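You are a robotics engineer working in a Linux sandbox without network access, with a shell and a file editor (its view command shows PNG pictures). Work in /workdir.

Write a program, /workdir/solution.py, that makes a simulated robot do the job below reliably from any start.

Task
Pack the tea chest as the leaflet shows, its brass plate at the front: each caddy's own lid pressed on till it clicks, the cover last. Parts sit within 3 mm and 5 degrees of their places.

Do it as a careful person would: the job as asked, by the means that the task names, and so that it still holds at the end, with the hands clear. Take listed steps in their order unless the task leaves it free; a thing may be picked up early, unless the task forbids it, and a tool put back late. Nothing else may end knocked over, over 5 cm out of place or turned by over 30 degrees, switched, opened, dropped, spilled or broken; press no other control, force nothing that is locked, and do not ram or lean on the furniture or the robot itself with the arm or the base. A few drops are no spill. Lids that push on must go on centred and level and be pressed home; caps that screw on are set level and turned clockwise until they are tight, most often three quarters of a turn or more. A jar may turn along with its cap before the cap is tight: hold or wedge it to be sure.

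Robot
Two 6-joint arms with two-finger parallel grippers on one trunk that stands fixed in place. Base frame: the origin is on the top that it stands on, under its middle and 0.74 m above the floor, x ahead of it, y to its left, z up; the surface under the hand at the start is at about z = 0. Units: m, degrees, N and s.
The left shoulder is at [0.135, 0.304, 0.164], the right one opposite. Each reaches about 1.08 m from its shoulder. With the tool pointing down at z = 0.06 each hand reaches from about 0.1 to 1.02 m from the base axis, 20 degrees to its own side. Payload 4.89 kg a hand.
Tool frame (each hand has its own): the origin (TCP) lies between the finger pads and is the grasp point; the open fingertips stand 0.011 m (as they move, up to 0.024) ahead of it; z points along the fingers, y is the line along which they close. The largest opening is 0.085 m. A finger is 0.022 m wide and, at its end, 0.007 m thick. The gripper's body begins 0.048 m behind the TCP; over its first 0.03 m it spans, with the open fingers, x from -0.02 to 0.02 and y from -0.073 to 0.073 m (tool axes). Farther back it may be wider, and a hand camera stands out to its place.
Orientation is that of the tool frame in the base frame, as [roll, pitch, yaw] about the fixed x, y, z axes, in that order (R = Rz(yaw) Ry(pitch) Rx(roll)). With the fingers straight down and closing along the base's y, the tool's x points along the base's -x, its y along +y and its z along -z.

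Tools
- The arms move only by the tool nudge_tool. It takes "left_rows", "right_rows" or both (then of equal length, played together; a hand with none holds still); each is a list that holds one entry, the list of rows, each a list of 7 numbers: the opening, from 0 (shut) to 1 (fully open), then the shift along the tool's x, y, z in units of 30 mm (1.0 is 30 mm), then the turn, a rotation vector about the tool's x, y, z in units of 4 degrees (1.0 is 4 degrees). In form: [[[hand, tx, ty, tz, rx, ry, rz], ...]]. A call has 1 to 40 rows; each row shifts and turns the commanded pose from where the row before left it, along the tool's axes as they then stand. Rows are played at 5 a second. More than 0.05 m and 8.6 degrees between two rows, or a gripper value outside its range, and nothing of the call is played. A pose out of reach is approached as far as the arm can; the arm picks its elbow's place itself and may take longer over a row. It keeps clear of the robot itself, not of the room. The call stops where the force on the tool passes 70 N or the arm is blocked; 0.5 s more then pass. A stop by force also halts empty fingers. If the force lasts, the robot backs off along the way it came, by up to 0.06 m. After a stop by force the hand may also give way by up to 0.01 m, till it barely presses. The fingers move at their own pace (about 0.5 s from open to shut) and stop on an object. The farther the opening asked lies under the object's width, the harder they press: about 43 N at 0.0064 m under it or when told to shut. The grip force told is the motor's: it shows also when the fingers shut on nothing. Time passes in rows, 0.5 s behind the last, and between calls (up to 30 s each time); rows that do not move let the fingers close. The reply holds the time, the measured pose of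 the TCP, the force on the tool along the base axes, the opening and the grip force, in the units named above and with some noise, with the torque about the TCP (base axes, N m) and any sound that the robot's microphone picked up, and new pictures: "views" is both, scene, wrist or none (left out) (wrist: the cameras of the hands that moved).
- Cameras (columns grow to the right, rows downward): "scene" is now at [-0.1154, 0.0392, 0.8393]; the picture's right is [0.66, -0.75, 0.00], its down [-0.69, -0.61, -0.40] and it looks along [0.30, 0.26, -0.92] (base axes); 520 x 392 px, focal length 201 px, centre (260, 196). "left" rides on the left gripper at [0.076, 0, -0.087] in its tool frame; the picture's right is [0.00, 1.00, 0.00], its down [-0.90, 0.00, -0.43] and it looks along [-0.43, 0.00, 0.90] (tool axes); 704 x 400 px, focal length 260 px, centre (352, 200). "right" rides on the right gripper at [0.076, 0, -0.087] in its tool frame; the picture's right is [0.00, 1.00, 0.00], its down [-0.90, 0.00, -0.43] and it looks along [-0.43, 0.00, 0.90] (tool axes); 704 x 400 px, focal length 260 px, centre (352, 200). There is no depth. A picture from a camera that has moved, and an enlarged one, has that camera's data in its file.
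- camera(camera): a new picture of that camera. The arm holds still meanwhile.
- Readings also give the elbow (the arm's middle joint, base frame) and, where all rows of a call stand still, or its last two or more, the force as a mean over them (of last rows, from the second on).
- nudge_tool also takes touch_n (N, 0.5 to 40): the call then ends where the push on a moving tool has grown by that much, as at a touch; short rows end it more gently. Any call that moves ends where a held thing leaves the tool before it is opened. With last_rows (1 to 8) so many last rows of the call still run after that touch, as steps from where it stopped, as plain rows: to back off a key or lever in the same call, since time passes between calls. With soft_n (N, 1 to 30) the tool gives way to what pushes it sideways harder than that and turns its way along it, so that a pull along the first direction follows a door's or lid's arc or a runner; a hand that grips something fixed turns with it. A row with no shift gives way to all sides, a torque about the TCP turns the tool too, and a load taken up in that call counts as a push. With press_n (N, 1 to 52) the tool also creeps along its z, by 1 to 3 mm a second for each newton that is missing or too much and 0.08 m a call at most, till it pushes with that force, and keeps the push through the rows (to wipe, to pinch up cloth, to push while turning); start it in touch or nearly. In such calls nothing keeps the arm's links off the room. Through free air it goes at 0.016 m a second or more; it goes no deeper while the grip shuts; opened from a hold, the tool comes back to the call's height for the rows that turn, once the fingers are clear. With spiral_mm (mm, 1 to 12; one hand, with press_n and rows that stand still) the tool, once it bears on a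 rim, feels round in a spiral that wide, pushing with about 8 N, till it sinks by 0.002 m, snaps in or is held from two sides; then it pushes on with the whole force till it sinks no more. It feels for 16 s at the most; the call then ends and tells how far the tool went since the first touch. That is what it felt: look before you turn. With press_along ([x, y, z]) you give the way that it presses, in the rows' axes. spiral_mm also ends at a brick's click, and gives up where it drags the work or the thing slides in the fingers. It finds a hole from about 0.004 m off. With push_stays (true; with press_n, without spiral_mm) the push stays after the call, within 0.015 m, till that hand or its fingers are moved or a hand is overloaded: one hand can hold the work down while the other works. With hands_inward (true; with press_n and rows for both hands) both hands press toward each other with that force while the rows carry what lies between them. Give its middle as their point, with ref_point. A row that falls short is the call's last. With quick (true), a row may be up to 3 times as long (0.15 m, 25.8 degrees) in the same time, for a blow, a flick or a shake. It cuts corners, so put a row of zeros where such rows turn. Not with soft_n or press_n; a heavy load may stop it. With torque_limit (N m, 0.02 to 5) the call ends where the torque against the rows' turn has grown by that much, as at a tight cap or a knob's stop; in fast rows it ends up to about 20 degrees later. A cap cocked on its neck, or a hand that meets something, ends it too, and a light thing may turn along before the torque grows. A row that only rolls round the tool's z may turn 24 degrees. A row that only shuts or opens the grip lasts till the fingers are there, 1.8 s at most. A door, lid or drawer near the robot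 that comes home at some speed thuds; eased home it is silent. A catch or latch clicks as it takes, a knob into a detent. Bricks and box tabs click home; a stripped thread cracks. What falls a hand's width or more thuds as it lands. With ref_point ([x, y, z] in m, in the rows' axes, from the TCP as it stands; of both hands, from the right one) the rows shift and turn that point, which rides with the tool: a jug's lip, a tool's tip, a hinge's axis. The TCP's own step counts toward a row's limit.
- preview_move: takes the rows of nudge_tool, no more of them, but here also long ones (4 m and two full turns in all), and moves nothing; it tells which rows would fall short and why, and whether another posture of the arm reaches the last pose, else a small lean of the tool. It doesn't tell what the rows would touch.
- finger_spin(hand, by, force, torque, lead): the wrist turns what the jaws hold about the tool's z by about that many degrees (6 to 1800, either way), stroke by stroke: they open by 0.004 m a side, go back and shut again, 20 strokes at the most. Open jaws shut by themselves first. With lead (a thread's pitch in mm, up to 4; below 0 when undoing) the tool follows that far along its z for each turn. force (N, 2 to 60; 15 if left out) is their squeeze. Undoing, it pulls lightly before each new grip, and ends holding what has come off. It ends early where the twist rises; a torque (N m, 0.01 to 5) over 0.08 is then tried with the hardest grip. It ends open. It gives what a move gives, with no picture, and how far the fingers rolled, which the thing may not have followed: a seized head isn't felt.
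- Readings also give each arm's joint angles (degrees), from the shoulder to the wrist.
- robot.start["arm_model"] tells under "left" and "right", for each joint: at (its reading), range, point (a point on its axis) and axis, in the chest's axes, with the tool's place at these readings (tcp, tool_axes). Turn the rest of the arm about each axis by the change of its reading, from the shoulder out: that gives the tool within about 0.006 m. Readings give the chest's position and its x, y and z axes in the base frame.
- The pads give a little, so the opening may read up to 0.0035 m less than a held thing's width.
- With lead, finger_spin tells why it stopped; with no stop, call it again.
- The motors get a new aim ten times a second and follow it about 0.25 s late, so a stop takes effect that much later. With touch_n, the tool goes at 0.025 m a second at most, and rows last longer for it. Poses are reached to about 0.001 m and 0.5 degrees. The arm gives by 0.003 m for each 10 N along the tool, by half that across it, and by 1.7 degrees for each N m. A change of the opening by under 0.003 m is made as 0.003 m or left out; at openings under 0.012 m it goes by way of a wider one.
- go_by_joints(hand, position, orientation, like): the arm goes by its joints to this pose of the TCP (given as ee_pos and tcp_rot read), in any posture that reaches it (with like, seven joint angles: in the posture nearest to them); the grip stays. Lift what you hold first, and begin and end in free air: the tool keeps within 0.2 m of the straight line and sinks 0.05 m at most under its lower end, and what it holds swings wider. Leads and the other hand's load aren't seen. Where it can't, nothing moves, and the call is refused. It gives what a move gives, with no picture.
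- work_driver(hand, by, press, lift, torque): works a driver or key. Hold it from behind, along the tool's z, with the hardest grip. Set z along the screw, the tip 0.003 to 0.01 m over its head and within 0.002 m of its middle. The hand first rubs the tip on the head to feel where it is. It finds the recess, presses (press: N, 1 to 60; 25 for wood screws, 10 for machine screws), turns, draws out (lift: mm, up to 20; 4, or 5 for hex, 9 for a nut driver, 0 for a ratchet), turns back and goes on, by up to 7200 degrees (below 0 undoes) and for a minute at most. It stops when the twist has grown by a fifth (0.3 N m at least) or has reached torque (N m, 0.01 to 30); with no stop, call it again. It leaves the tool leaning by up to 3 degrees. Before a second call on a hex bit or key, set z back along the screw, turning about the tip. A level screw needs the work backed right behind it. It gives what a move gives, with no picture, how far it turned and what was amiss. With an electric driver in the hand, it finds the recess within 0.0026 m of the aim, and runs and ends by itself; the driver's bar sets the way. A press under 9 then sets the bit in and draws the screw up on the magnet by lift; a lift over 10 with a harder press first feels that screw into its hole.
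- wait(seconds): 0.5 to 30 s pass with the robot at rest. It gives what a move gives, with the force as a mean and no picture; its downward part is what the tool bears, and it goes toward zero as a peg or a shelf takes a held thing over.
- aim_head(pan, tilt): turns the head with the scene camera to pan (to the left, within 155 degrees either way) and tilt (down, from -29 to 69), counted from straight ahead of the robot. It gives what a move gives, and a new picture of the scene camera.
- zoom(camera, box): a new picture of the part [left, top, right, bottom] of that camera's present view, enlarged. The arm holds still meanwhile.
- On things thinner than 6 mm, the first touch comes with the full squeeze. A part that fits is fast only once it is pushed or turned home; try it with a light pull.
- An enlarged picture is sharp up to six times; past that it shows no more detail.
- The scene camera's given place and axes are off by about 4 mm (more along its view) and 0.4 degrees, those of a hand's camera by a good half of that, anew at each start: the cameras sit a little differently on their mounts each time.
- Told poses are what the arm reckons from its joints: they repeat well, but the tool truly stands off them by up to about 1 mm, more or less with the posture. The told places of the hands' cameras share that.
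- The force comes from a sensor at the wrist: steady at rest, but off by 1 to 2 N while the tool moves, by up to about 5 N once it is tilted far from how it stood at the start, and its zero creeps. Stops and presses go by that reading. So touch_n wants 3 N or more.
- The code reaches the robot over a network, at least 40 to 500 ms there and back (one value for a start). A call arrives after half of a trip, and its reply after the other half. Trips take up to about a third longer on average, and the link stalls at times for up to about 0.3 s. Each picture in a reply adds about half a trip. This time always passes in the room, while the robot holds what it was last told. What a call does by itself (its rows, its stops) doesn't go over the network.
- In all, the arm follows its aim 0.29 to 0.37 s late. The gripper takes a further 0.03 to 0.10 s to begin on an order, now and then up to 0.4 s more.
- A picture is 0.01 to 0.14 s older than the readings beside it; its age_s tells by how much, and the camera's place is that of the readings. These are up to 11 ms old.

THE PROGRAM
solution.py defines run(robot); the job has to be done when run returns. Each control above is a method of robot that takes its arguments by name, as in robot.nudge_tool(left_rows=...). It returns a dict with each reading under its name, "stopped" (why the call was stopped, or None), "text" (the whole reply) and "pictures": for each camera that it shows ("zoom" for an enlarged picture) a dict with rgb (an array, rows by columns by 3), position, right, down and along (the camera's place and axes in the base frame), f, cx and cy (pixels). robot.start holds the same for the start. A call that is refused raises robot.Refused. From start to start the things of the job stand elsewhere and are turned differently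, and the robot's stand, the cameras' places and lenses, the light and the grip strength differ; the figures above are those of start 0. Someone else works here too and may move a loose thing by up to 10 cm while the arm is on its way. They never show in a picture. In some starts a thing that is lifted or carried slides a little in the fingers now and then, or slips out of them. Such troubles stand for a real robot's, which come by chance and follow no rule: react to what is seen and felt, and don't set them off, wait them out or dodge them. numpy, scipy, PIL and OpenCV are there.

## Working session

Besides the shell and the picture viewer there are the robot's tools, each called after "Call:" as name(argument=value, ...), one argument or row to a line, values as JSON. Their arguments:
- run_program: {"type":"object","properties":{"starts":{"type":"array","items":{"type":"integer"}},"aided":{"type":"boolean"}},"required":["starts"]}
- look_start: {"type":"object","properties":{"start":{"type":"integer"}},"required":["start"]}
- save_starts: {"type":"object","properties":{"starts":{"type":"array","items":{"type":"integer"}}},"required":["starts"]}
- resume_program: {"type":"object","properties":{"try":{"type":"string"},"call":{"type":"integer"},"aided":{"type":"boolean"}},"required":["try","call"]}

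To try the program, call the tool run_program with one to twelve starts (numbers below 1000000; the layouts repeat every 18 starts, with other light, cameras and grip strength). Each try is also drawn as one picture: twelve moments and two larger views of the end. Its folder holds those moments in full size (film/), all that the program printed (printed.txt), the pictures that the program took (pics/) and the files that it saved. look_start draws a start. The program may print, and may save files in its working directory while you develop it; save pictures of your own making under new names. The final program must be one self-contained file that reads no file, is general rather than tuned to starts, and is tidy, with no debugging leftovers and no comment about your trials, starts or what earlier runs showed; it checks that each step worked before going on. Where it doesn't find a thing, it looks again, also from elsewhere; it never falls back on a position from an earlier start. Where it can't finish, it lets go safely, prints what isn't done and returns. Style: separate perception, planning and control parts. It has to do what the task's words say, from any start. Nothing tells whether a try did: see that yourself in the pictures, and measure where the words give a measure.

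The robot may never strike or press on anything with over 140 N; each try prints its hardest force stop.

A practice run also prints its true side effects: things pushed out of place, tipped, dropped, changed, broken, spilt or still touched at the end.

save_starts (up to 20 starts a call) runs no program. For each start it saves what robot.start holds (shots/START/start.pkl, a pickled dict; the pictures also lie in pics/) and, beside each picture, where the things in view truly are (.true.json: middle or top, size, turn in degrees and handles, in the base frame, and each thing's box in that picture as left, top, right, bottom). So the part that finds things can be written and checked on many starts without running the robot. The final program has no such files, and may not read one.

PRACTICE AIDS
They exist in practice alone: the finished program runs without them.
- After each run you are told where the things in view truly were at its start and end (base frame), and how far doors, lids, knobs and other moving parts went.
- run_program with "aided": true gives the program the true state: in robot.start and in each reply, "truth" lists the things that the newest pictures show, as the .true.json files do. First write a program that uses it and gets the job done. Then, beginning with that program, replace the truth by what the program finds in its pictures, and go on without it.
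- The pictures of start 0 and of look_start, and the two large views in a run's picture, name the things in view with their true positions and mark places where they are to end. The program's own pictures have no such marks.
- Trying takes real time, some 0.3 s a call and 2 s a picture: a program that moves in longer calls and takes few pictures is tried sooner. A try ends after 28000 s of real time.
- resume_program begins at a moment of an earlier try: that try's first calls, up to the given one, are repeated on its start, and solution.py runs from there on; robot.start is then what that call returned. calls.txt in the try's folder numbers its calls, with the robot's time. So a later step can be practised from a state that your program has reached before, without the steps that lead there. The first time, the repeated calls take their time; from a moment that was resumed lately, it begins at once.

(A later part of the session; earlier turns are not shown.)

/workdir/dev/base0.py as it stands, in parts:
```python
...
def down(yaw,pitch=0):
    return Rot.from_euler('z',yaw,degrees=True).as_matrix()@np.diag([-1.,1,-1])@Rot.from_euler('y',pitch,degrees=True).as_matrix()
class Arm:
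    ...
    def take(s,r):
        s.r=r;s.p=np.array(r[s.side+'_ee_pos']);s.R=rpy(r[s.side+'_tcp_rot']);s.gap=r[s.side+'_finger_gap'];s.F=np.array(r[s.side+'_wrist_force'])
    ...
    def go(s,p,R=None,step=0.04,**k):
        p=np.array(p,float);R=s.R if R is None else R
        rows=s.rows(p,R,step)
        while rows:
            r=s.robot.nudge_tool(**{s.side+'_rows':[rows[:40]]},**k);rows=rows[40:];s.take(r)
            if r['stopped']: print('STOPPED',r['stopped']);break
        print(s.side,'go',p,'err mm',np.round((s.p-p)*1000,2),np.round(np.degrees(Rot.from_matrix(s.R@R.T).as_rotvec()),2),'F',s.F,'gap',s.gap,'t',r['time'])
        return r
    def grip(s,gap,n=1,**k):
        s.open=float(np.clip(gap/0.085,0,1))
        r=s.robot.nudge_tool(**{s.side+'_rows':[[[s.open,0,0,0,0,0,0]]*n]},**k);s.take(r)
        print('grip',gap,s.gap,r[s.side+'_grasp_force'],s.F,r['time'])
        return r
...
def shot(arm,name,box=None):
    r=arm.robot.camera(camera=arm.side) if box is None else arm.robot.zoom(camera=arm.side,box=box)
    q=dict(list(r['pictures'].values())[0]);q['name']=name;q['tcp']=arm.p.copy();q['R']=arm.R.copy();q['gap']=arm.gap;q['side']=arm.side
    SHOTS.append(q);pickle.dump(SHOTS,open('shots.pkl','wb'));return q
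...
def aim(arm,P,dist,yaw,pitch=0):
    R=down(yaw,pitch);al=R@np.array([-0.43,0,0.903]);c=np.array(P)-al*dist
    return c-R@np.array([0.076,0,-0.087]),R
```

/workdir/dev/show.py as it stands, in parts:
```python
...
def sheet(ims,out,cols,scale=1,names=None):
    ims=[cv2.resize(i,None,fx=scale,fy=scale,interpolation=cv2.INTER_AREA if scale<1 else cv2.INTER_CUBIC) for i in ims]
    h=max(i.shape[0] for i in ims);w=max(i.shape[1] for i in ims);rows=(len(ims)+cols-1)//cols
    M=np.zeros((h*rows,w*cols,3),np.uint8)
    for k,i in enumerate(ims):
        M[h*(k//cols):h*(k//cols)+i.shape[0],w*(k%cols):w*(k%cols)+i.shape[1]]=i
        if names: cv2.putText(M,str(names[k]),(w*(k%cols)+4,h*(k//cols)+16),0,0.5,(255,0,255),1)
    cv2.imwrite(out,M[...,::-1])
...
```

View /workdir/pics/a.png

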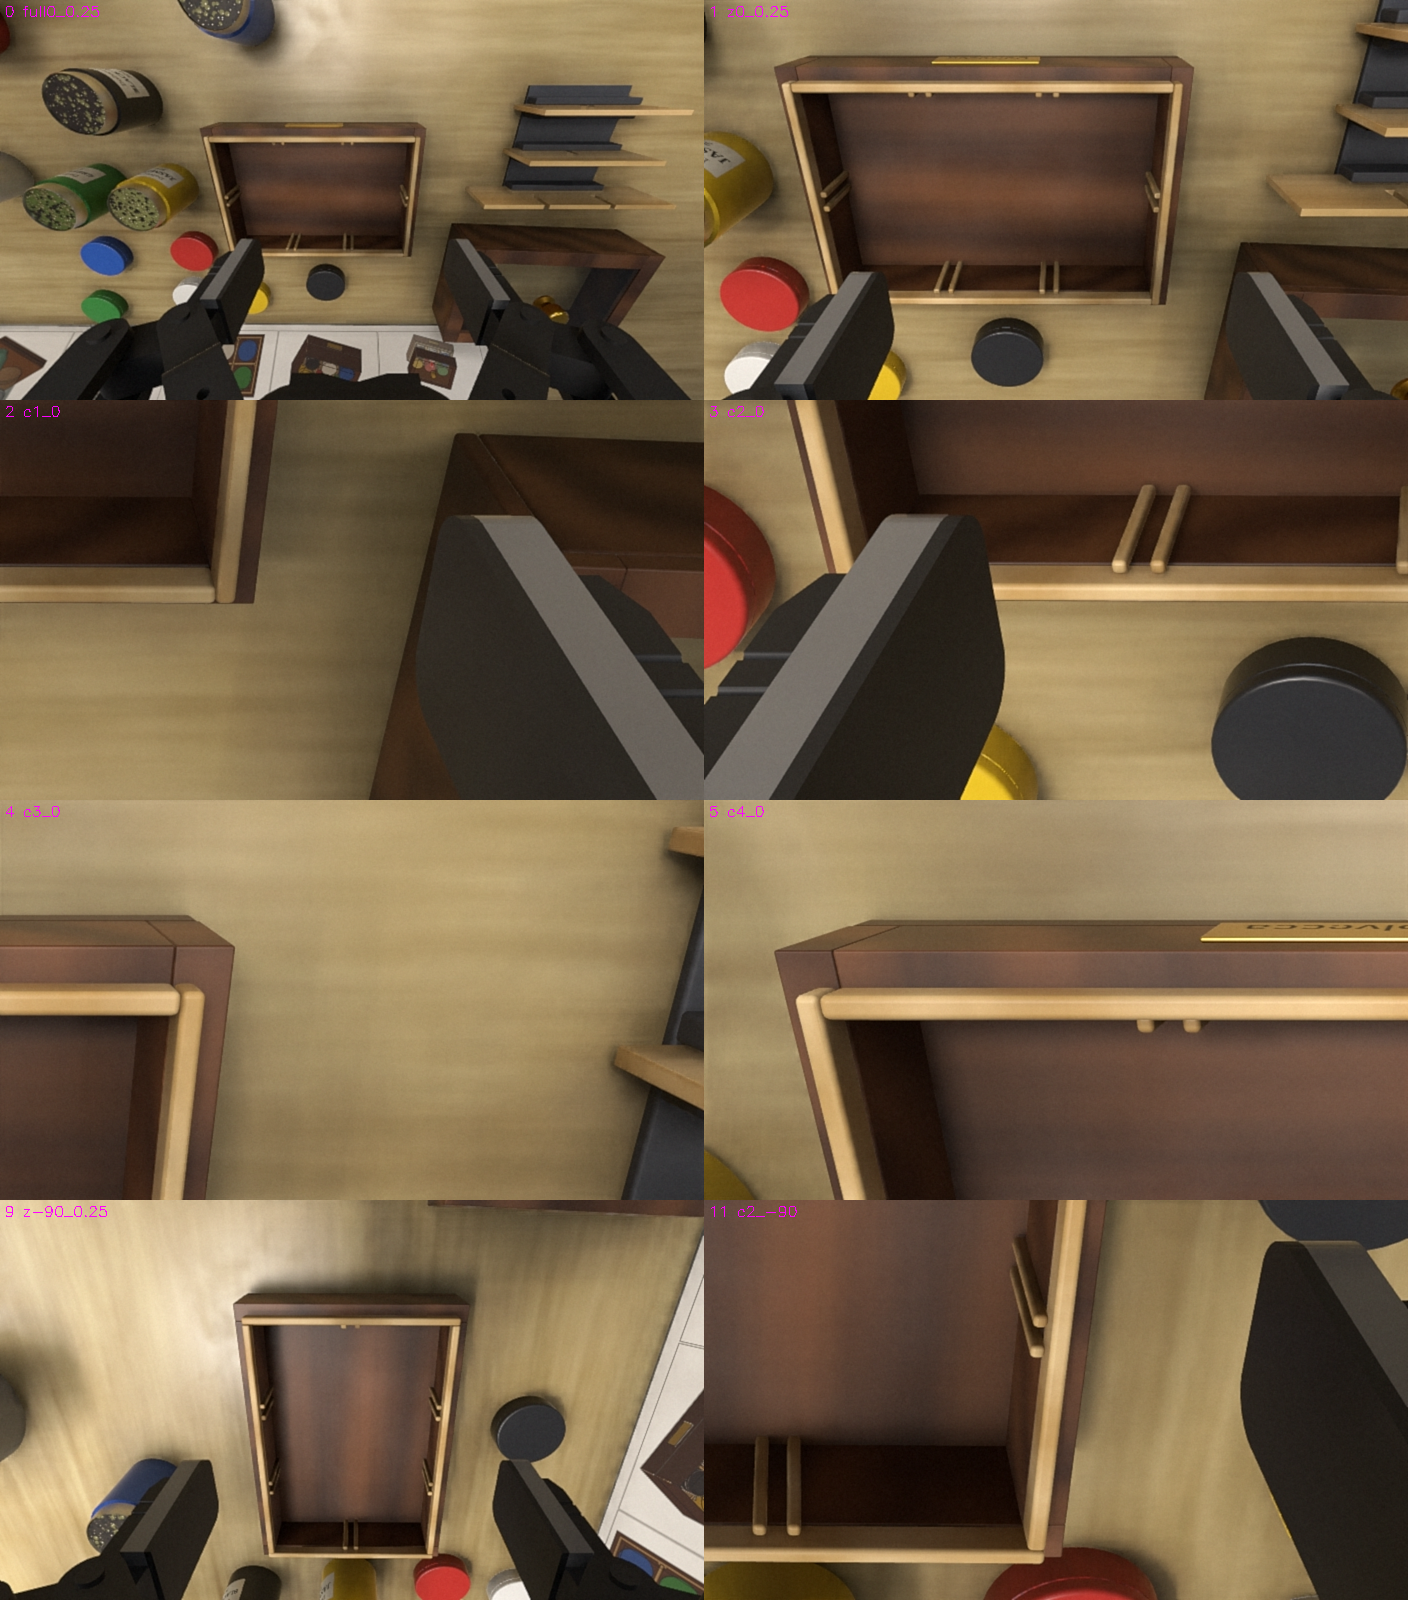

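```bash
cd /workdir; cat > dev/meas_chest.py <<'EOF'
import pickle,sys,numpy as np,cv2
from scipy.optimize import least_squares
from scipy.ndimage import map_coordinates,gaussian_filter
from scipy.spatial.transform import Rotation as Rot
sys.path.insert(0,'dev');from show import sheet
S=pickle.load(open('runs/005_start4/shots.pkl','rb'))
S=[s for s in S if not s['name'].startswith('full')]
P0=dict(x=.287,y=.02,yaw=0,a=.066,b=.095,H=.036,h=.005,ai=.056,bi=.085,t=.004,r=.001,tx=0,ty=0,tz=0,rx=0,ry=0,rz=0)
def cam(q,p):
    A=np.stack([q['right'],q['down'],q['along']],1);u,_,v=np.linalg.svd(A);A=u@v
    return q['position']+A@[p['tx'],p['ty'],p['tz']],A@Rot.from_rotvec([p['rx'],p['ry'],p['rz']]).as_matrix()
def proj(q,p,P):
    c,A=cam(q,p);d=(P-c)@A;return np.stack([q['cx']+q['f']*d[:,0]/d[:,2],q['cy']+q['f']*d[:,1]/d[:,2]],1)
def model(q,p):
    c,_=cam(q,p);R=Rot.from_euler('z',p['yaw']).as_matrix();o=np.array([p['x'],p['y'],0]);cl=R.T@(c-o);c0=q['position']-[.287,.02,0]
    out=[]
    for ax in (0,1):
        for sg in (-1,1):
            n=np.zeros(3);n[ax]=sg;t=np.zeros(3);t[1-ax]=1;z=np.array([0,0,1.])
            inn=p['ai'] if ax==0 else p['bi'];outr=p['a'] if ax==0 else p['b'];L=.08 if ax==0 else .05
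            s=np.linspace(-L,L,40)[:,None]*t;cu=cl@n;cu0=c0@n;nom=.058 if ax==0 else .087
            for side,u in((-1,inn),(1,inn+p['t'])):
                if (cu0-nom)*side>0.012: pt=n*u+z*p['H']
                else:
                    ctr=np.array([u-side*p['r'],p['H']+p['h']-p['r']]);v=np.array([cu,cl[2]])-ctr;v/=np.linalg.norm(v)
                    w=ctr+side*p['r']*np.array([v[1],-v[0]]);pt=n*w[0]+z*w[1]
                    if (cu0-nom)*side>-0.005: continue
                out.append((s+pt,t,n*side,-1))
            if cu0<nom-0.01: out.append((s+n*outr+z*p['H'],t,n,1))
            if cu0>nom+0.03: out.append((s+n*outr,t,n,1))
    P=np.concatenate([e[0] for e in out])@R.T+o
    T=np.concatenate([np.tile(e[1],(40,1)) for e in out])@R.T;N=np.concatenate([np.tile(e[2],(40,1)) for e in out])@R.T
    return P,T,N,np.concatenate([np.full(40,e[3]) for e in out])
for q in S: q['g']=gaussian_filter(q['rgb'].astype(float)@[.3,.6,.1],0.8)
def observe(q,p,rng):
    P,T,N,pol=model(q,p);u=proj(q,p,P);t=proj(q,p,P+T*1e-4)-u;t/=np.linalg.norm(t,axis=1)[:,None];n=np.stack([-t[:,1],t[:,0]],1)
    n*=np.sign(((proj(q,p,P+N*1e-4)-u)*n).sum(1))[:,None]
    k=rng*q['f']/0.25;s=np.arange(-k,k+.01,.5);X=u[:,None]+s[None,:,None]*n[:,None]
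    v=sum(map_coordinates(q['g'],[X[...,1]+d*t[:,1:2]-.5,X[...,0]+d*t[:,0:1]-.5],order=1) for d in(-2,-1,0,1,2))/5
    g=np.gradient(v,axis=1)*pol[:,None]*2;i=np.clip(g.argmax(1),1,len(s)-2);r=np.arange(len(i))
    a,b,c=g[r,i-1],g[r,i],g[r,i+1];off=s[i]+.5*np.clip(.5*(a-c)/np.minimum(a-2*b+c,-1e-6),-1,1)
    ok=(b>5)&(u[:,0]>8)&(u[:,0]<696)&(u[:,1]>8)&(u[:,1]<392)
    return u+off[:,None]*n,n,ok
p=dict(P0)
for it,(rng,keys) in enumerate([(.006,'x y H tx ty tz'),(.004,'x y H tx ty tz rx ry rz ai bi'),(.002,'x y yaw H tx ty tz rx ry rz ai bi a b t h'),(.001,' '.join(P0)),(.001,' '.join(P0))]):
    keys=keys.split();O=[observe(q,p,rng) for q in S]
    def res(x):
        pp={**p,**dict(zip(keys,x))}
        return np.concatenate([(((proj(q,pp,model(q,pp)[0])-o[0])*o[1]).sum(1)*.25/q['f']*1000)[o[2]] for q,o in zip(S,O)])
    r=least_squares(res,[p[k] for k in keys],loss='cauchy',f_scale=rng*200,x_scale=1e-3);p.update(zip(keys,r.x))
    print({k:round(float(v)*1000,2) for k,v in p.items()},np.median(abs(r.fun)),len(r.fun))
pickle.dump(p,open('dev/p5.pkl','wb'))
ims=[]
for q,o in zip(S,O):
    im=q['rgb'].copy();u=proj(q,p,model(q,p)[0]);e=((u-o[0])*o[1]).sum(1)*.25/q['f']*1000
    print(q['name'],np.round([np.median(e[i:i+40][o[2][i:i+40]]) if o[2][i:i+40].sum()>3 else np.nan for i in range(0,len(e),40)],2))
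    for a in u: cv2.circle(im,(int(a[0]*16-8),int(a[1]*16-8)),16,(255,0,255),-1,cv2.LINE_AA,4)
    ims.append(im)
sheet([ims[i] for i in(0,2,4,5)],'pics/a.png',2)
EOF
python3 dev/meas_chest.py
```

```text
{'x': 288.35, 'y': 17.99, 'yaw': 0.0, 'a': 66.0, 'b': 95.0, 'H': 34.95, 'h': 5.0, 'ai': 56.0, 'bi': 85.0, 't': 4.0, 'r': 1.0, 'tx': -1.94, 'ty': -1.26, 'tz': 2.44, 'rx': 0.0, 'ry': 0.0, 'rz': 0.0} 0.8675575919242173 1768
{'x': 288.68, 'y': 18.63, 'yaw': 0.0, 'a': 66.0, 'b': 95.0, 'H': 40.17, 'h': 5.0, 'ai': 57.08, 'bi': 90.06, 't': 4.0, 'r': 1.0, 'tx': -0.14, 'ty': -1.38, 'tz': -5.78, 'rx': -9.23, 'ry': -4.89, 'rz': -0.98} 0.4966202626945865 1733
{'x': 288.6, 'y': 18.59, 'yaw': -11.67, 'a': 66.14, 'b': 96.68, 'H': 34.66, 'h': 7.65, 'ai': 56.66, 'bi': 89.97, 't': 3.26, 'r': 1.0, 'tx': 0.87, 'ty': -1.26, 'tz': -0.04, 'rx': -3.47, 'ry': -9.41, 'rz': 9.24} 0.2431154117018711 1637
{'x': 288.62, 'y': 18.37, 'yaw': -6.96, 'a': 66.5, 'b': 97.76, 'H': 33.79, 'h': 5.13, 'ai': 56.82, 'bi': 90.33, 't': 3.22, 'r': -3.51, 'tx': 0.58, 'ty': -0.27, 'tz': -0.55, 'rx': 0.54, 'ry': -8.16, 'rz': 4.82} 0.15906099117989086 1565
{'x': 288.65, 'y': 18.39, 'yaw': -6.87, 'a': 66.38, 'b': 97.59, 'H': 33.57, 'h': 5.17, 'ai': 56.7, 'bi': 90.17, 't': 3.26, 'r': -3.39, 'tx': 0.69, 'ty': -0.54, 'tz': 0.13, 'rx': -0.18, 'ry': -8.47, 'rz': 4.67} 0.16563912743893972 1574
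z0_0.25 [ 0.41  1.01  0.08 -0.13  0.01 -0.29   nan   nan   nan   nan  0.36   nan]
c1_0 [  nan   nan   nan  0.26 -0.09 -0.02   nan   nan   nan   nan  0.39   nan]
c2_0 [  nan   nan   nan  0.3  -0.16 -0.18   nan   nan   nan   nan   nan   nan]
c3_0 [ 0.25  1.   -0.07   nan   nan   nan   nan   nan   nan   nan   nan   nan]
c4_0 [0.17 0.99 0.    nan  nan  nan  nan  nan  nan  nan  nan  nan]
z-45_0.25 [-0.27  0.01 -0.09 -0.1  -0.3    nan  0.     nan   nan   nan   nan]
z-90_0.25 [ 1.01 -0.17  0.09 -0.21  0.    0.01   nan   nan   nan   nan   nan]
c1_-90 [nan nan nan nan nan nan nan nan nan nan nan]
c2_-90 [  nan   nan   nan -0.16 -0.09  0.04   nan   nan   nan   nan   nan]
c3_-90 [nan nan nan nan nan nan nan nan nan nan nan]
c4_-90 [-0.04 -0.15  0.05   nan   nan   nan   nan   nan   nan   nan   nan]
z-135_0.25 [-0.28  0.18 -0.12 -0.05  0.35   nan -0.08   nan   nan   nan   nan]
z-180_0.25 [-0.04  0.12   nan  0.01  1.06   nan   nan   nan  0.62   nan -0.18   nan]
z-90_0.3 [ 1.03 -0.11  0.13  0.76  0.05 -0.11   nan  0.83   nan   nan   nan   nan]
z0_0.3 [ 0.11  1.02  0.02 -0.12  0.05 -0.79   nan   nan   nan   nan -0.81   nan]
```

View /workdir/pics/a.png

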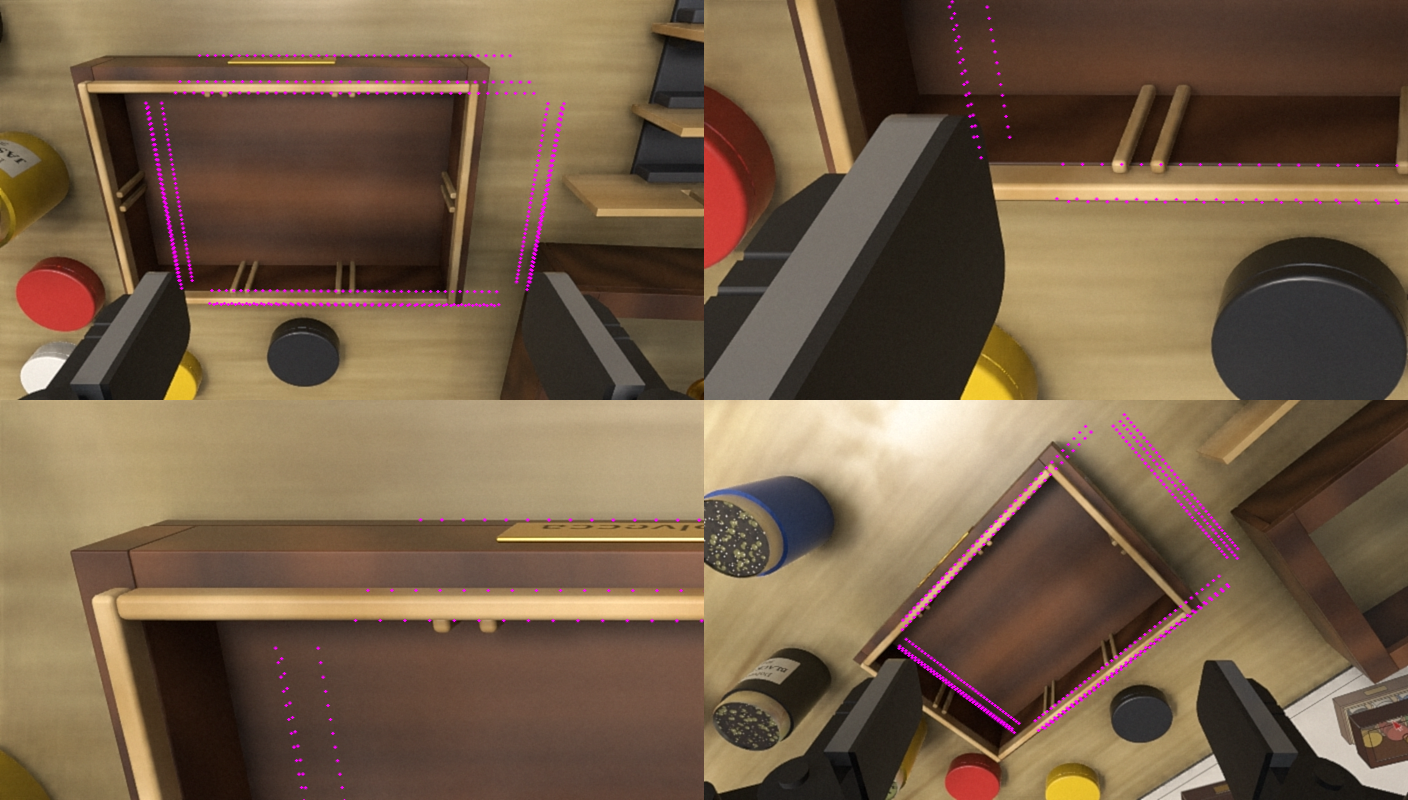

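```bash
cd /workdir; sed -i 's/x=.287,y=.02,/x=.288,y=-.009,/; s/\[.287,.02,0\]/[.288,-.009,0]/' dev/meas_chest.py; python3 dev/meas_chest.py
```

```text
{'x': 289.13, 'y': -14.21, 'yaw': 0.0, 'a': 66.0, 'b': 95.0, 'H': 40.34, 'h': 5.0, 'ai': 56.0, 'bi': 85.0, 't': 4.0, 'r': 1.0, 'tx': -0.67, 'ty': 1.51, 'tz': -3.49, 'rx': 0.0, 'ry': 0.0, 'rz': 0.0} 0.9925514735110978 3471
{'x': 288.53, 'y': -15.92, 'yaw': 0.0, 'a': 66.0, 'b': 95.0, 'H': 44.85, 'h': 5.0, 'ai': 57.25, 'bi': 86.61, 't': 4.0, 'r': 1.0, 'tx': -1.11, 'ty': 1.35, 'tz': -10.6, 'rx': -5.2, 'ry': -1.73, 'rz': -0.29} 0.5761876171276223 3658
{'x': 288.42, 'y': -15.78, 'yaw': -2.34, 'a': 66.88, 'b': 95.78, 'H': 34.85, 'h': 9.14, 'ai': 58.1, 'bi': 87.27, 't': 2.14, 'r': 1.0, 'tx': -0.87, 'ty': -3.55, 'tz': -2.74, 'rx': -11.56, 'ry': -3.0, 'rz': 2.05} 0.36058807921755476 3524
{'x': 288.45, 'y': -15.7, 'yaw': -5.41, 'a': 66.69, 'b': 95.78, 'H': 32.61, 'h': 5.08, 'ai': 57.45, 'bi': 86.87, 't': 1.76, 'r': -6.55, 'tx': -0.49, 'ty': -1.09, 'tz': -0.09, 'rx': -1.3, 'ry': -4.52, 'rz': 4.49} 0.21544320907349712 3462
{'x': 288.4, 'y': -15.84, 'yaw': -5.67, 'a': 66.71, 'b': 95.92, 'H': 33.23, 'h': 6.27, 'ai': 57.04, 'bi': 86.34, 't': 2.93, 'r': -3.23, 'tx': -0.04, 'ty': -0.32, 'tz': -0.94, 'rx': 0.66, 'ry': -6.03, 'rz': 4.22} 0.20693429830245297 3516
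z0_0.25 [ 0.35  1.08  0.16 -0.    0.17   nan -0.17 -0.09 -0.02  1.62 -0.1  -0.02]
c1_0 [  nan   nan   nan  0.43  0.04 -0.22   nan   nan   nan -0.15 -0.22 -0.1 ]
c2_0 [  nan   nan   nan  0.38  0.05 -0.21  0.06 -0.1  -0.03   nan   nan   nan]
c3_0 [ 0.19  0.92 -0.01   nan   nan   nan   nan   nan   nan  1.42 -0.11 -0.02]
c4_0 [ 0.12  0.93  0.08   nan   nan   nan -0.11 -0.01  0.04   nan   nan   nan]
z-45_0.25 [-0.42 -0.04 -0.01  0.03 -0.43 -0.06 -0.09  1.16 -0.26  0.31]
z-90_0.25 [ 1.36 -0.45  0.02  1.42 -0.05  0.02  0.13 -0.12  1.21  0.32  1.39 -0.33]
c1_-90 [ nan  nan  nan  nan  nan  nan  nan  nan  nan 0.3  1.21  nan]
c2_-90 [  nan   nan   nan -0.2  -0.1   0.01  0.23 -0.05  1.22   nan   nan   nan]
c3_-90 [ nan  nan  nan  nan  nan  nan  nan  nan  nan  nan 1.19  nan]
c4_-90 [-0.01 -0.25 -0.02   nan   nan   nan  0.21  0.01  1.16   nan   nan   nan]
z-135_0.25 [-0.27  0.31 -0.27 -0.36 -0.07 -0.03 -0.15  1.25 -0.36  0.59]
z-180_0.25 [-0.04  0.29   nan  0.07  1.67   nan -0.28  0.04 -0.03  1.54  0.04 -0.02]
z-90_0.3 [ 1.32 -0.13  0.2   0.56 -0.06 -0.09 -0.76  0.04  1.27  0.21  1.28 -0.05]
z0_0.3 [ 0.12  1.13  0.05 -0.12  0.11 -0.74 -0.2  -0.17  0.02  0.69  0.06  0.16]
```

View /workdir/pics/a.png

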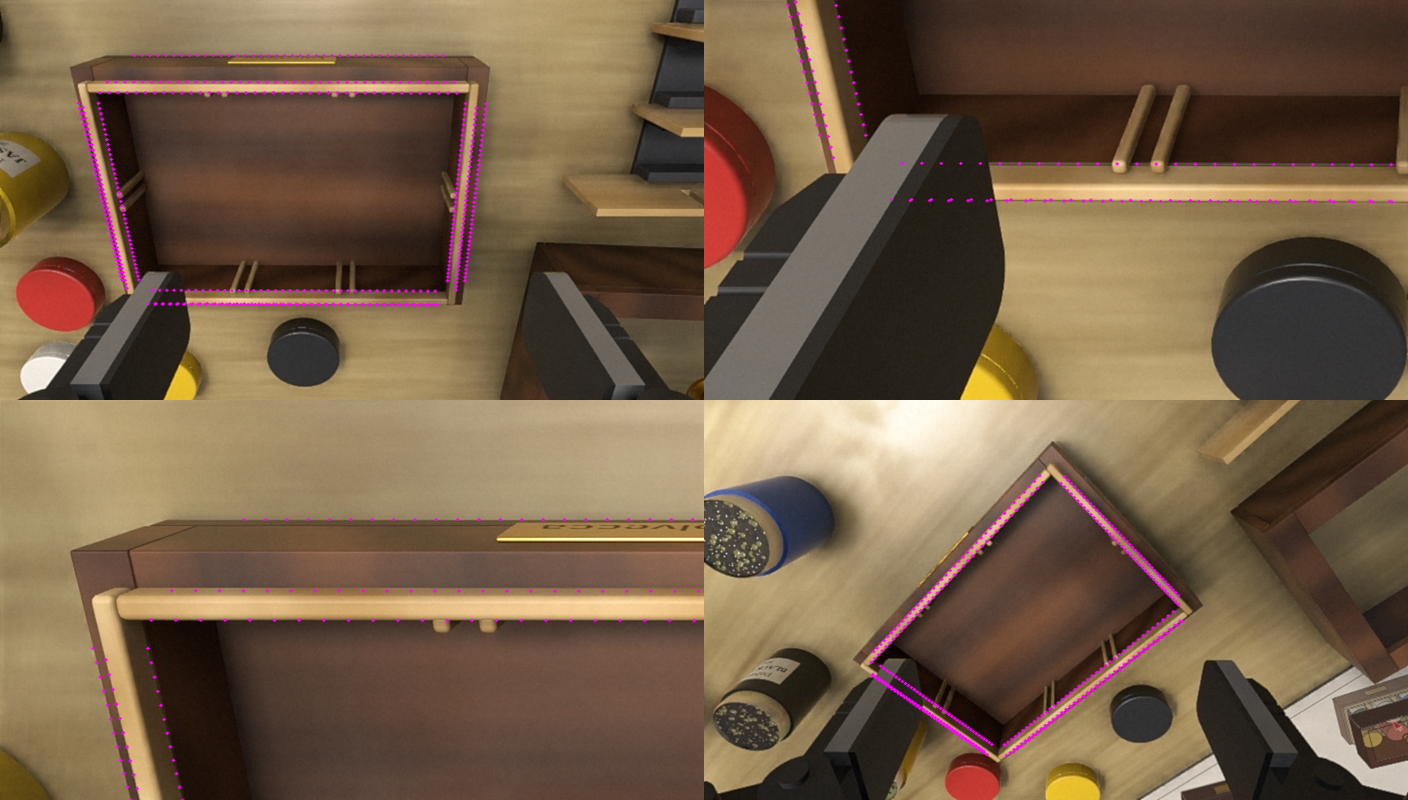

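```bash
cd /workdir; sed -i "s/x=.288,y=-.009,/x=.2884,y=-.0158,/; s/\[.288,-.009,0\]/[.288,-.016,0]/; s/q\['g'\]=gaussian_filter(q\['rgb'\].astype(float)@\[.3,.6,.1\],0.8)/q['g']=100*np.log(10+gaussian_filter(q['rgb'].astype(float)@[.1,.8,.1],0.6))/; s/H=.036,h=.005/H=.033,h=.006/; s/(.006,'x y H tx ty tz'),(.004,'x y H tx ty tz rx ry rz ai bi')/(.003,'x y yaw H tx ty tz rx ry rz'),(.002,'x y yaw H tx ty tz rx ry rz ai bi')/" dev/meas_chest.py; python3 dev/meas_chest.py; python3 -c "
import pickle,sys,cv2,numpy as np
sys.path.insert(0,'dev');from show import sheet
S=pickle.load(open('runs/005_start4/shots.pkl','rb'))
g=lambda a:(255*(a/255.)**.6).astype(np.uint8)
sheet([g(S[5]['rgb'][110:260,50:280]),g(S[3]['rgb'][70:220,370:600]),g(S[11]['rgb'][20:170,220:450]),g(S[2]['rgb'][80:230,90:320])],'pics/a.png',2,3)
"
```

```text
{'x': 288.37, 'y': -15.52, 'yaw': -6.93, 'a': 66.0, 'b': 95.0, 'H': 35.59, 'h': 6.0, 'ai': 56.0, 'bi': 85.0, 't': 4.0, 'r': 1.0, 'tx': -0.2, 'ty': -0.39, 'tz': -0.25, 'rx': -1.33, 'ry': -5.38, 'rz': 5.54} 0.47546276388745407 3728
{'x': 288.5, 'y': -15.54, 'yaw': -2.92, 'a': 66.0, 'b': 95.0, 'H': 37.68, 'h': 6.0, 'ai': 56.57, 'bi': 85.4, 't': 4.0, 'r': 1.0, 'tx': -0.6, 'ty': -0.16, 'tz': -3.07, 'rx': -3.06, 'ry': -3.86, 'rz': 1.95} 0.32064496237697604 3638
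{'x': 288.52, 'y': -15.79, 'yaw': -2.8, 'a': 66.54, 'b': 95.59, 'H': 33.29, 'h': 8.49, 'ai': 56.58, 'bi': 85.79, 't': 3.79, 'r': 1.0, 'tx': -0.39, 'ty': -0.89, 'tz': -0.38, 'rx': -1.39, 'ry': -4.62, 'rz': 1.55} 0.1736907446671081 3633
{'x': 288.51, 'y': -15.77, 'yaw': -2.54, 'a': 66.46, 'b': 95.56, 'H': 32.84, 'h': 7.15, 'ai': 56.54, 'bi': 85.73, 't': 3.75, 'r': -1.06, 'tx': -0.39, 'ty': -0.45, 'tz': 0.2, 'rx': 0.62, 'ry': -4.64, 'rz': 1.49} 0.13266914229870505 3546
{'x': 288.5, 'y': -15.76, 'yaw': -2.65, 'a': 66.44, 'b': 95.53, 'H': 32.7, 'h': 7.31, 'ai': 56.53, 'bi': 85.71, 't': 3.75, 'r': -0.85, 'tx': -0.4, 'ty': -0.57, 'tz': 0.4, 'rx': 0.38, 'ry': -4.62, 'rz': 1.63} 0.13352157836083872 3537
z0_0.25 [ 0.06 -0.03  0.16 -0.01  0.17   nan  0.07 -0.09  0.08 -0.07 -0.05 -0.05]
c1_0 [  nan   nan   nan  0.02  0.03 -0.21   nan   nan   nan  0.14 -0.09 -0.16]
c2_0 [  nan   nan   nan -0.04  0.05 -0.27  0.31 -0.03 -0.03   nan   nan   nan]
c3_0 [ 0.1  -0.03 -0.05   nan   nan   nan   nan   nan   nan  0.04  0.06 -0.09]
c4_0 [0.12 0.03 0.03  nan  nan  nan 0.11 0.1  0.04  nan  nan  nan]
z-45_0.25 [-0.55  0.07  0.05 -0.02 -0.36  0.01 -0.14  0.98 -0.32  0.62]
z-90_0.25 [ 0.21 -0.18  0.05 -0.24 -0.01  0.04 -0.02 -0.1   0.98  0.31  1.   -0.63]
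c1_-90 [  nan   nan   nan   nan   nan   nan   nan   nan   nan  0.32 -0.17  0.57]
c2_-90 [  nan   nan   nan  0.04  0.04  0.    0.43 -0.02  0.97   nan   nan   nan]
c3_-90 [  nan   nan   nan   nan   nan   nan   nan   nan   nan   nan -0.15  0.58]
c4_-90 [ 0.22 -0.08 -0.03   nan   nan   nan  0.26  0.09  0.98   nan   nan   nan]
z-135_0.25 [-0.06  0.3  -0.2  -0.15  0.2   0.01 -0.14  0.98 -0.13  0.99]
z-180_0.25 [ 0.17  0.31   nan  0.03  0.03   nan -0.08  0.04 -0.01 -0.12  0.13 -0.07]
z-90_0.3 [ 0.99  0.01  0.25  0.03 -0.14 -0.16 -0.29 -0.02  0.96  0.11  1.01 -0.06]
z0_0.3 [ 0.03  0.    0.11 -0.01  0.02 -0.44  0.03 -0.19  0.09 -0.06 -0.02  0.04]
```

View /workdir/pics/a.png

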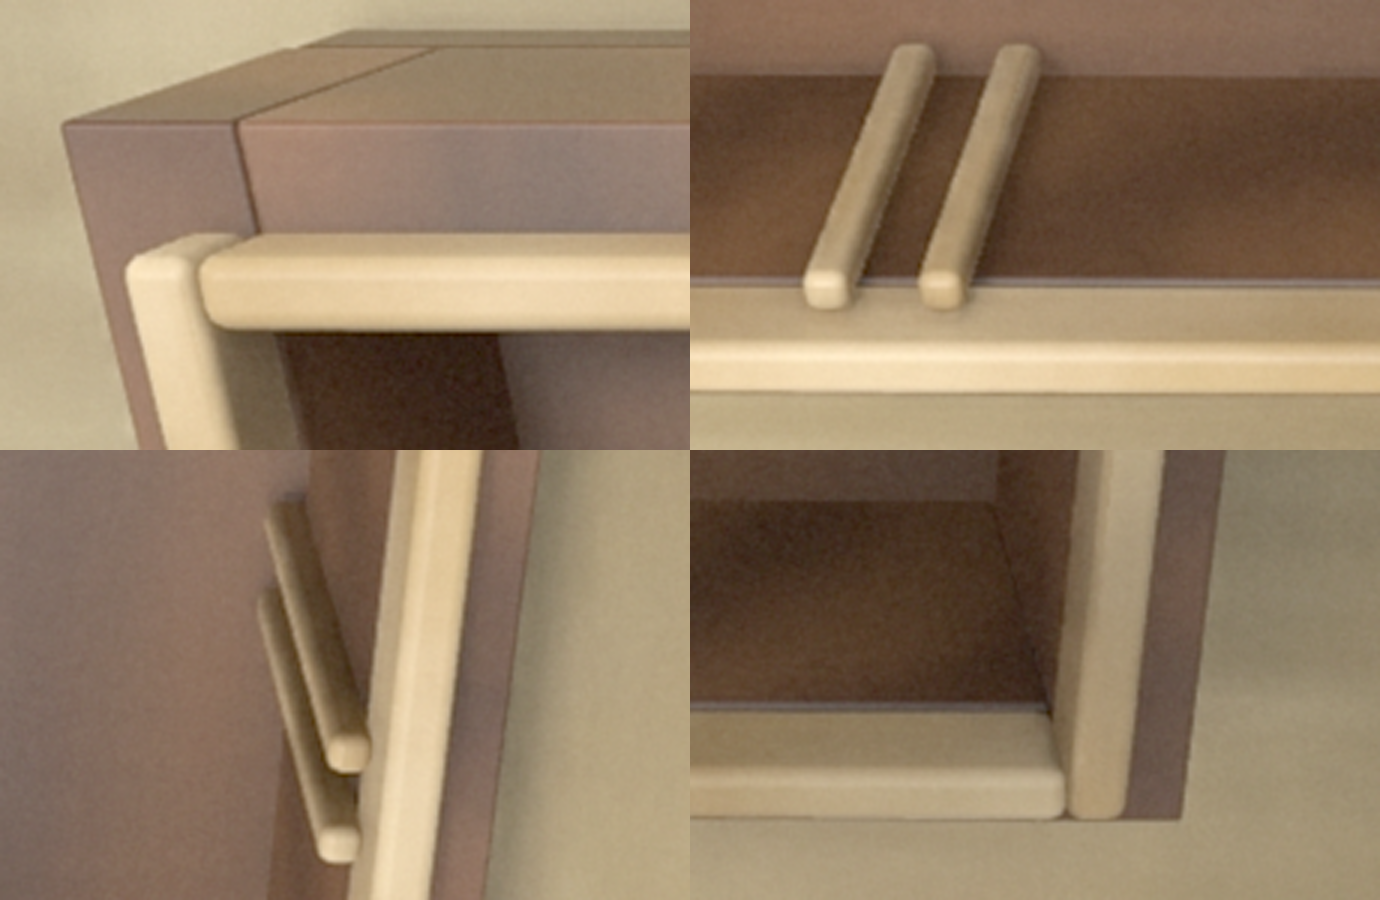

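```bash
cd /workdir; cat dev/base0.py > solution.py; cat >> solution.py <<'EOF'
def run(robot):
    L=Arm(robot,'left')
    def st(tag,r,p,R):
        L.take(r);print(tag,np.round((L.p-p)*1000,2),np.round(np.degrees(Rot.from_matrix(L.R@R.T).as_rotvec()),2),L.F,r['time'])
    L.go([0.287,0.22,0.25],down(-45))
    for yaw in (0,-45,-90):
        p,R=aim(L,[0.25,0.22,0.04],0.22,yaw);L.go(p,R)
        st('wait',robot.wait(seconds=0.5),p,R)
        st('wait',robot.wait(seconds=1),p,R)
        st('zero',robot.nudge_tool(left_rows=[[[1,0,0,0,0,0,0]]]),p,R)
        st('zero',robot.nudge_tool(left_rows=[[[1,0,0,0,0,0,0]]]),p,R)
        for i in range(3): L.go(p,R)
        shot(L,f'div{yaw}',[352-200,200-114,352+200,200+114])
    for i in range(4): st('x.2',robot.nudge_tool(left_rows=[[[1,0.2/30,0,0,0,0,0]]]),p,R)
    for i in range(4): st('rz.1',robot.nudge_tool(left_rows=[[[1,0,0,0,0,0,0.1/4]]]),p,R)
    for i in range(4): st('ry.1',robot.nudge_tool(left_rows=[[[1,0,0,0,0,0.1/4,0]]]),p,R)
    R=down(-90)
    L.go([0.287,0.22,0.11],R);L.grip(0.022)
    shot(L,'pre');
    L.go([0.287,0.22,0.052],R,touch_n=5);L.go([0.287,0.22,0.052],R)
    shot(L,'at')
    L.grip(0)
    shot(L,'held');shot(L,'heldz',[352-200,40,352+200,268])
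    L.go([0.287,0.22,0.12],R,step=0.02)
    L.go([0.2885,-0.0158,0.12],R)
    shot(L,'over');shot(L,'overz',[352-59,0,352+59,67]);shot(L,'overz2',[352-250,0,352+250,284])
    L.go([0.2885,-0.0158,0.091],R);L.go([0.2885,-0.0158,0.091],R);L.go([0.2885,-0.0158,0.091],R)
    shot(L,'low');shot(L,'lowz',[352-59,20,352+59,87]);shot(L,'lowz2',[352-250,0,352+250,284])
    r=L.go([0.2885,-0.0158,0.048],R,touch_n=6,step=0.003);print(r['text'])
    shot(L,'in');shot(L,'inz',[352-59,10,352+59,77])
    print([t for t in r['truth'] if 'long' in t['name']])
EOF
```

```text
(no output)
```

Call:
run_program(
  starts=[4],
  aided=true,
)

```text
start 4: the program ran to its end; ended at 83 s after 63 calls; force stops 0; side effects: chest long is still touched; picture: runs/006_start4/film.png
truly, at the start (base frame, m): long divider middle [0.287, 0.22, 0.026], turned -90.0 degrees; short divider middle [0.247, 0.22, 0.026], turned -90.0 degrees; short divider middle [0.207, 0.22, 0.026], turned -90.0 degrees; green tea caddy middle [0.285, -0.24, 0.03], turned -86.0 degrees; red tea caddy middle [0.141, -0.29, 0.03], turned -101.0 degrees; yellow tea caddy middle [0.285, -0.168, 0.03], turned -99.0 degrees; blue tea caddy middle [0.135, -0.069, 0.03], turned -78.0 degrees; white tea caddy middle [0.273, -0.34, 0.03], turned -104.0 degrees; black tea caddy middle [0.2, -0.18, 0.03], turned -121.0 degrees; chest cover middle [0.4, 0.222, 0.037], turned -92.0 degrees; green caddy lid middle [0.456, -0.308, 0.008], turned -89.0 degrees; red caddy lid middle [0.366, -0.166, 0.008], turned -91.0 degrees; yellow caddy lid middle [0.436, -0.112, 0.008], turned -81.0 degrees; blue caddy lid middle [0.373, -0.271, 0.008], turned -87.0 degrees; white caddy lid middle [0.435,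 -0.183, 0.008], turned -99.0 degrees; black caddy lid middle [0.413, -0.015, 0.008], turned -71.0 degrees
truly, at the end (base frame, m): long divider middle [0.287, -0.015, 0.03], turned -90.0 degrees; short divider middle [0.247, 0.22, 0.026], turned -90.0 degrees; short divider middle [0.207, 0.22, 0.026], turned -90.0 degrees; green tea caddy middle [0.285, -0.24, 0.03], turned -86.0 degrees; red tea caddy middle [0.141, -0.29, 0.03], turned -101.0 degrees; yellow tea caddy middle [0.285, -0.168, 0.03], turned -99.0 degrees; blue tea caddy middle [0.135, -0.069, 0.03], turned -78.0 degrees; white tea caddy middle [0.273, -0.34, 0.03], turned -104.0 degrees; black tea caddy middle [0.2, -0.18, 0.03], turned -121.0 degrees; chest cover middle [0.4, 0.222, 0.037], turned -92.0 degrees; green caddy lid middle [0.456, -0.308, 0.008], turned -89.0 degrees; red caddy lid middle [0.366, -0.166, 0.008], turned -91.0 degrees; yellow caddy lid middle [0.436, -0.112, 0.008], turned -81.0 degrees; blue caddy lid middle [0.373, -0.271, 0.008], turned -87.0 degrees; white caddy lid middle [0.435, -0.183, 0.008], turned -99.0 degrees; black caddy lid middle [0.413, -0.015, 0.008], turned -71.0 degrees
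-0.2 -0. ] [-0.5 -0.6 -0.7] 52.8
ry.1 [ 0.6   0.7  -0.36] [ 0.1 -0.2 -0. ] [-0.2 -0.9 -0.4] 54.1
ry.1 [ 0.6   0.7  -0.36] [ 0.1 -0.2 -0. ] [-0.2 -0.6 -0.6] 55.4
left go [0.287 0.22  0.11 ] err mm [-0.4  0.6  0. ] [ 0.3  0.1 -0.1] F [-0.1  0.2 -0.5] gap 0.0851 t 56.9
grip 0.022 0.0224 0.1 [ 0.   0.6 -0.3] 58.5
left go [0.287 0.22  0.052] err mm [-0.2 -0.3  0.1] [ 0.2 -0.1 -0. ] F [-0.1  0.3  0.3] gap 0.0224 t 62.5
left go [0.287 0.22  0.052] err mm [-0.4 -0.2  0. ] [-0.3 -0.  -0. ] F [-0.3 -0.3  0.4] gap 0.0224 t 63.8
grip 0 0.004 31.3 [ 1.3 -0.2 -0.1] 65.9
left go [0.287 0.22  0.12 ] err mm [-0.3 -0.3  0.2] [ 0.2 -0.1 -0. ] F [-0.4 -0.5 -0.7] gap 0.004 t 68.8
left go [ 0.2885 -0.0158  0.12  ] err mm [-1.5  0.2  0.5] [ 0.1 -0.2 -0.1] F [-0.2 -0.5 -1.1] gap 0.004 t 71.0
left go [ 0.2885 -0.0158  0.091 ] err mm [ 0.3  0.1 -0.5] [-0.2  0.  -0. ] F [ 0.1  0.2 -0.5] gap 0.004 t 73.9
left go [ 0.2885 -0.0158  0.091 ] err mm [ 0.4 -0.1  0.7] [-0.2  0.  -0. ] F [ 0.4  0.  -0.6] gap 0.004 t 75.2
left go [ 0.2885 -0.0158  0.091 ] err mm [-0.5  0.   0. ] [ 0.2 -0.1 -0. ] F [ 0.6  0.1 -0.7] gap 0.004 t 76.4
STOPPED stopped in row 15 (left hand): the force on the tool changed by as much as was asked; the commanded pose now lies on the row's line, as far along as the tool got
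left go [ 0.2885 -0.0158  0.048 ] err mm [-0.5  0.2  8.3] [-0.1  0.  -0.1] F [-0.2 -0.6  0. ] gap 0.004 t 81.9
time: 81.9
left_ee_pos: [0.288, -0.0156, 0.0563]
left_tcp_rot: [-180.0, 0.1, 89.9]
left_wrist_force: [-0.2, -0.6, 0.0]
left_wrist_torque: [0.11, -0.05, 0.01]
left_finger_gap: 0.004
left_grasp_force: 30.9
left_joint angles: [46.5, 13.3, 0.0, 122.2, 135.6, 89.9, -43.6]
left_elbow: [0.1221, 0.344, 0.578]
right_ee_pos: [0.5294, -0.187, 0.3073]
right_tcp_rot: [-179.9, 0.1, -179.9]
right_wrist_force: [0.1, -0.1, 0.0]
right_wrist_torque: [0.02, 0.03, -0.02]
right_finger_gap: 0.0851
right_grasp_force: 0.0
right_joint angles: [11.6, 2.2, 0.0, 93.6, 95.8, 90.1, 11.6]
right_elbow: [0.0749, -0.41, 0.5891]
left joints allow a turn about the tool's z of: [130.0, -210.0]
chest position: [0.0001, -0.0001, 0.164]
chest axes: [[1.0, 0.0, 0.0], [0.0, 1.0, 0.0], [0.0, 0.0, 1.0]]
head pan, tilt: [-9.2, 64.4]
stopped in row 15 (left hand): the force on the tool changed by as much as was asked; the commanded pose now lies on the row's line, as far along as the tool got
[{'name': 'long divider', 'centre': [0.287, -0.015, 0.03], 'size': [0.169, 0.004, 0.044], 'yaw': -90.0, 'tilt': 0, 'foot_top_z': [0.008, 0.052]}]
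```

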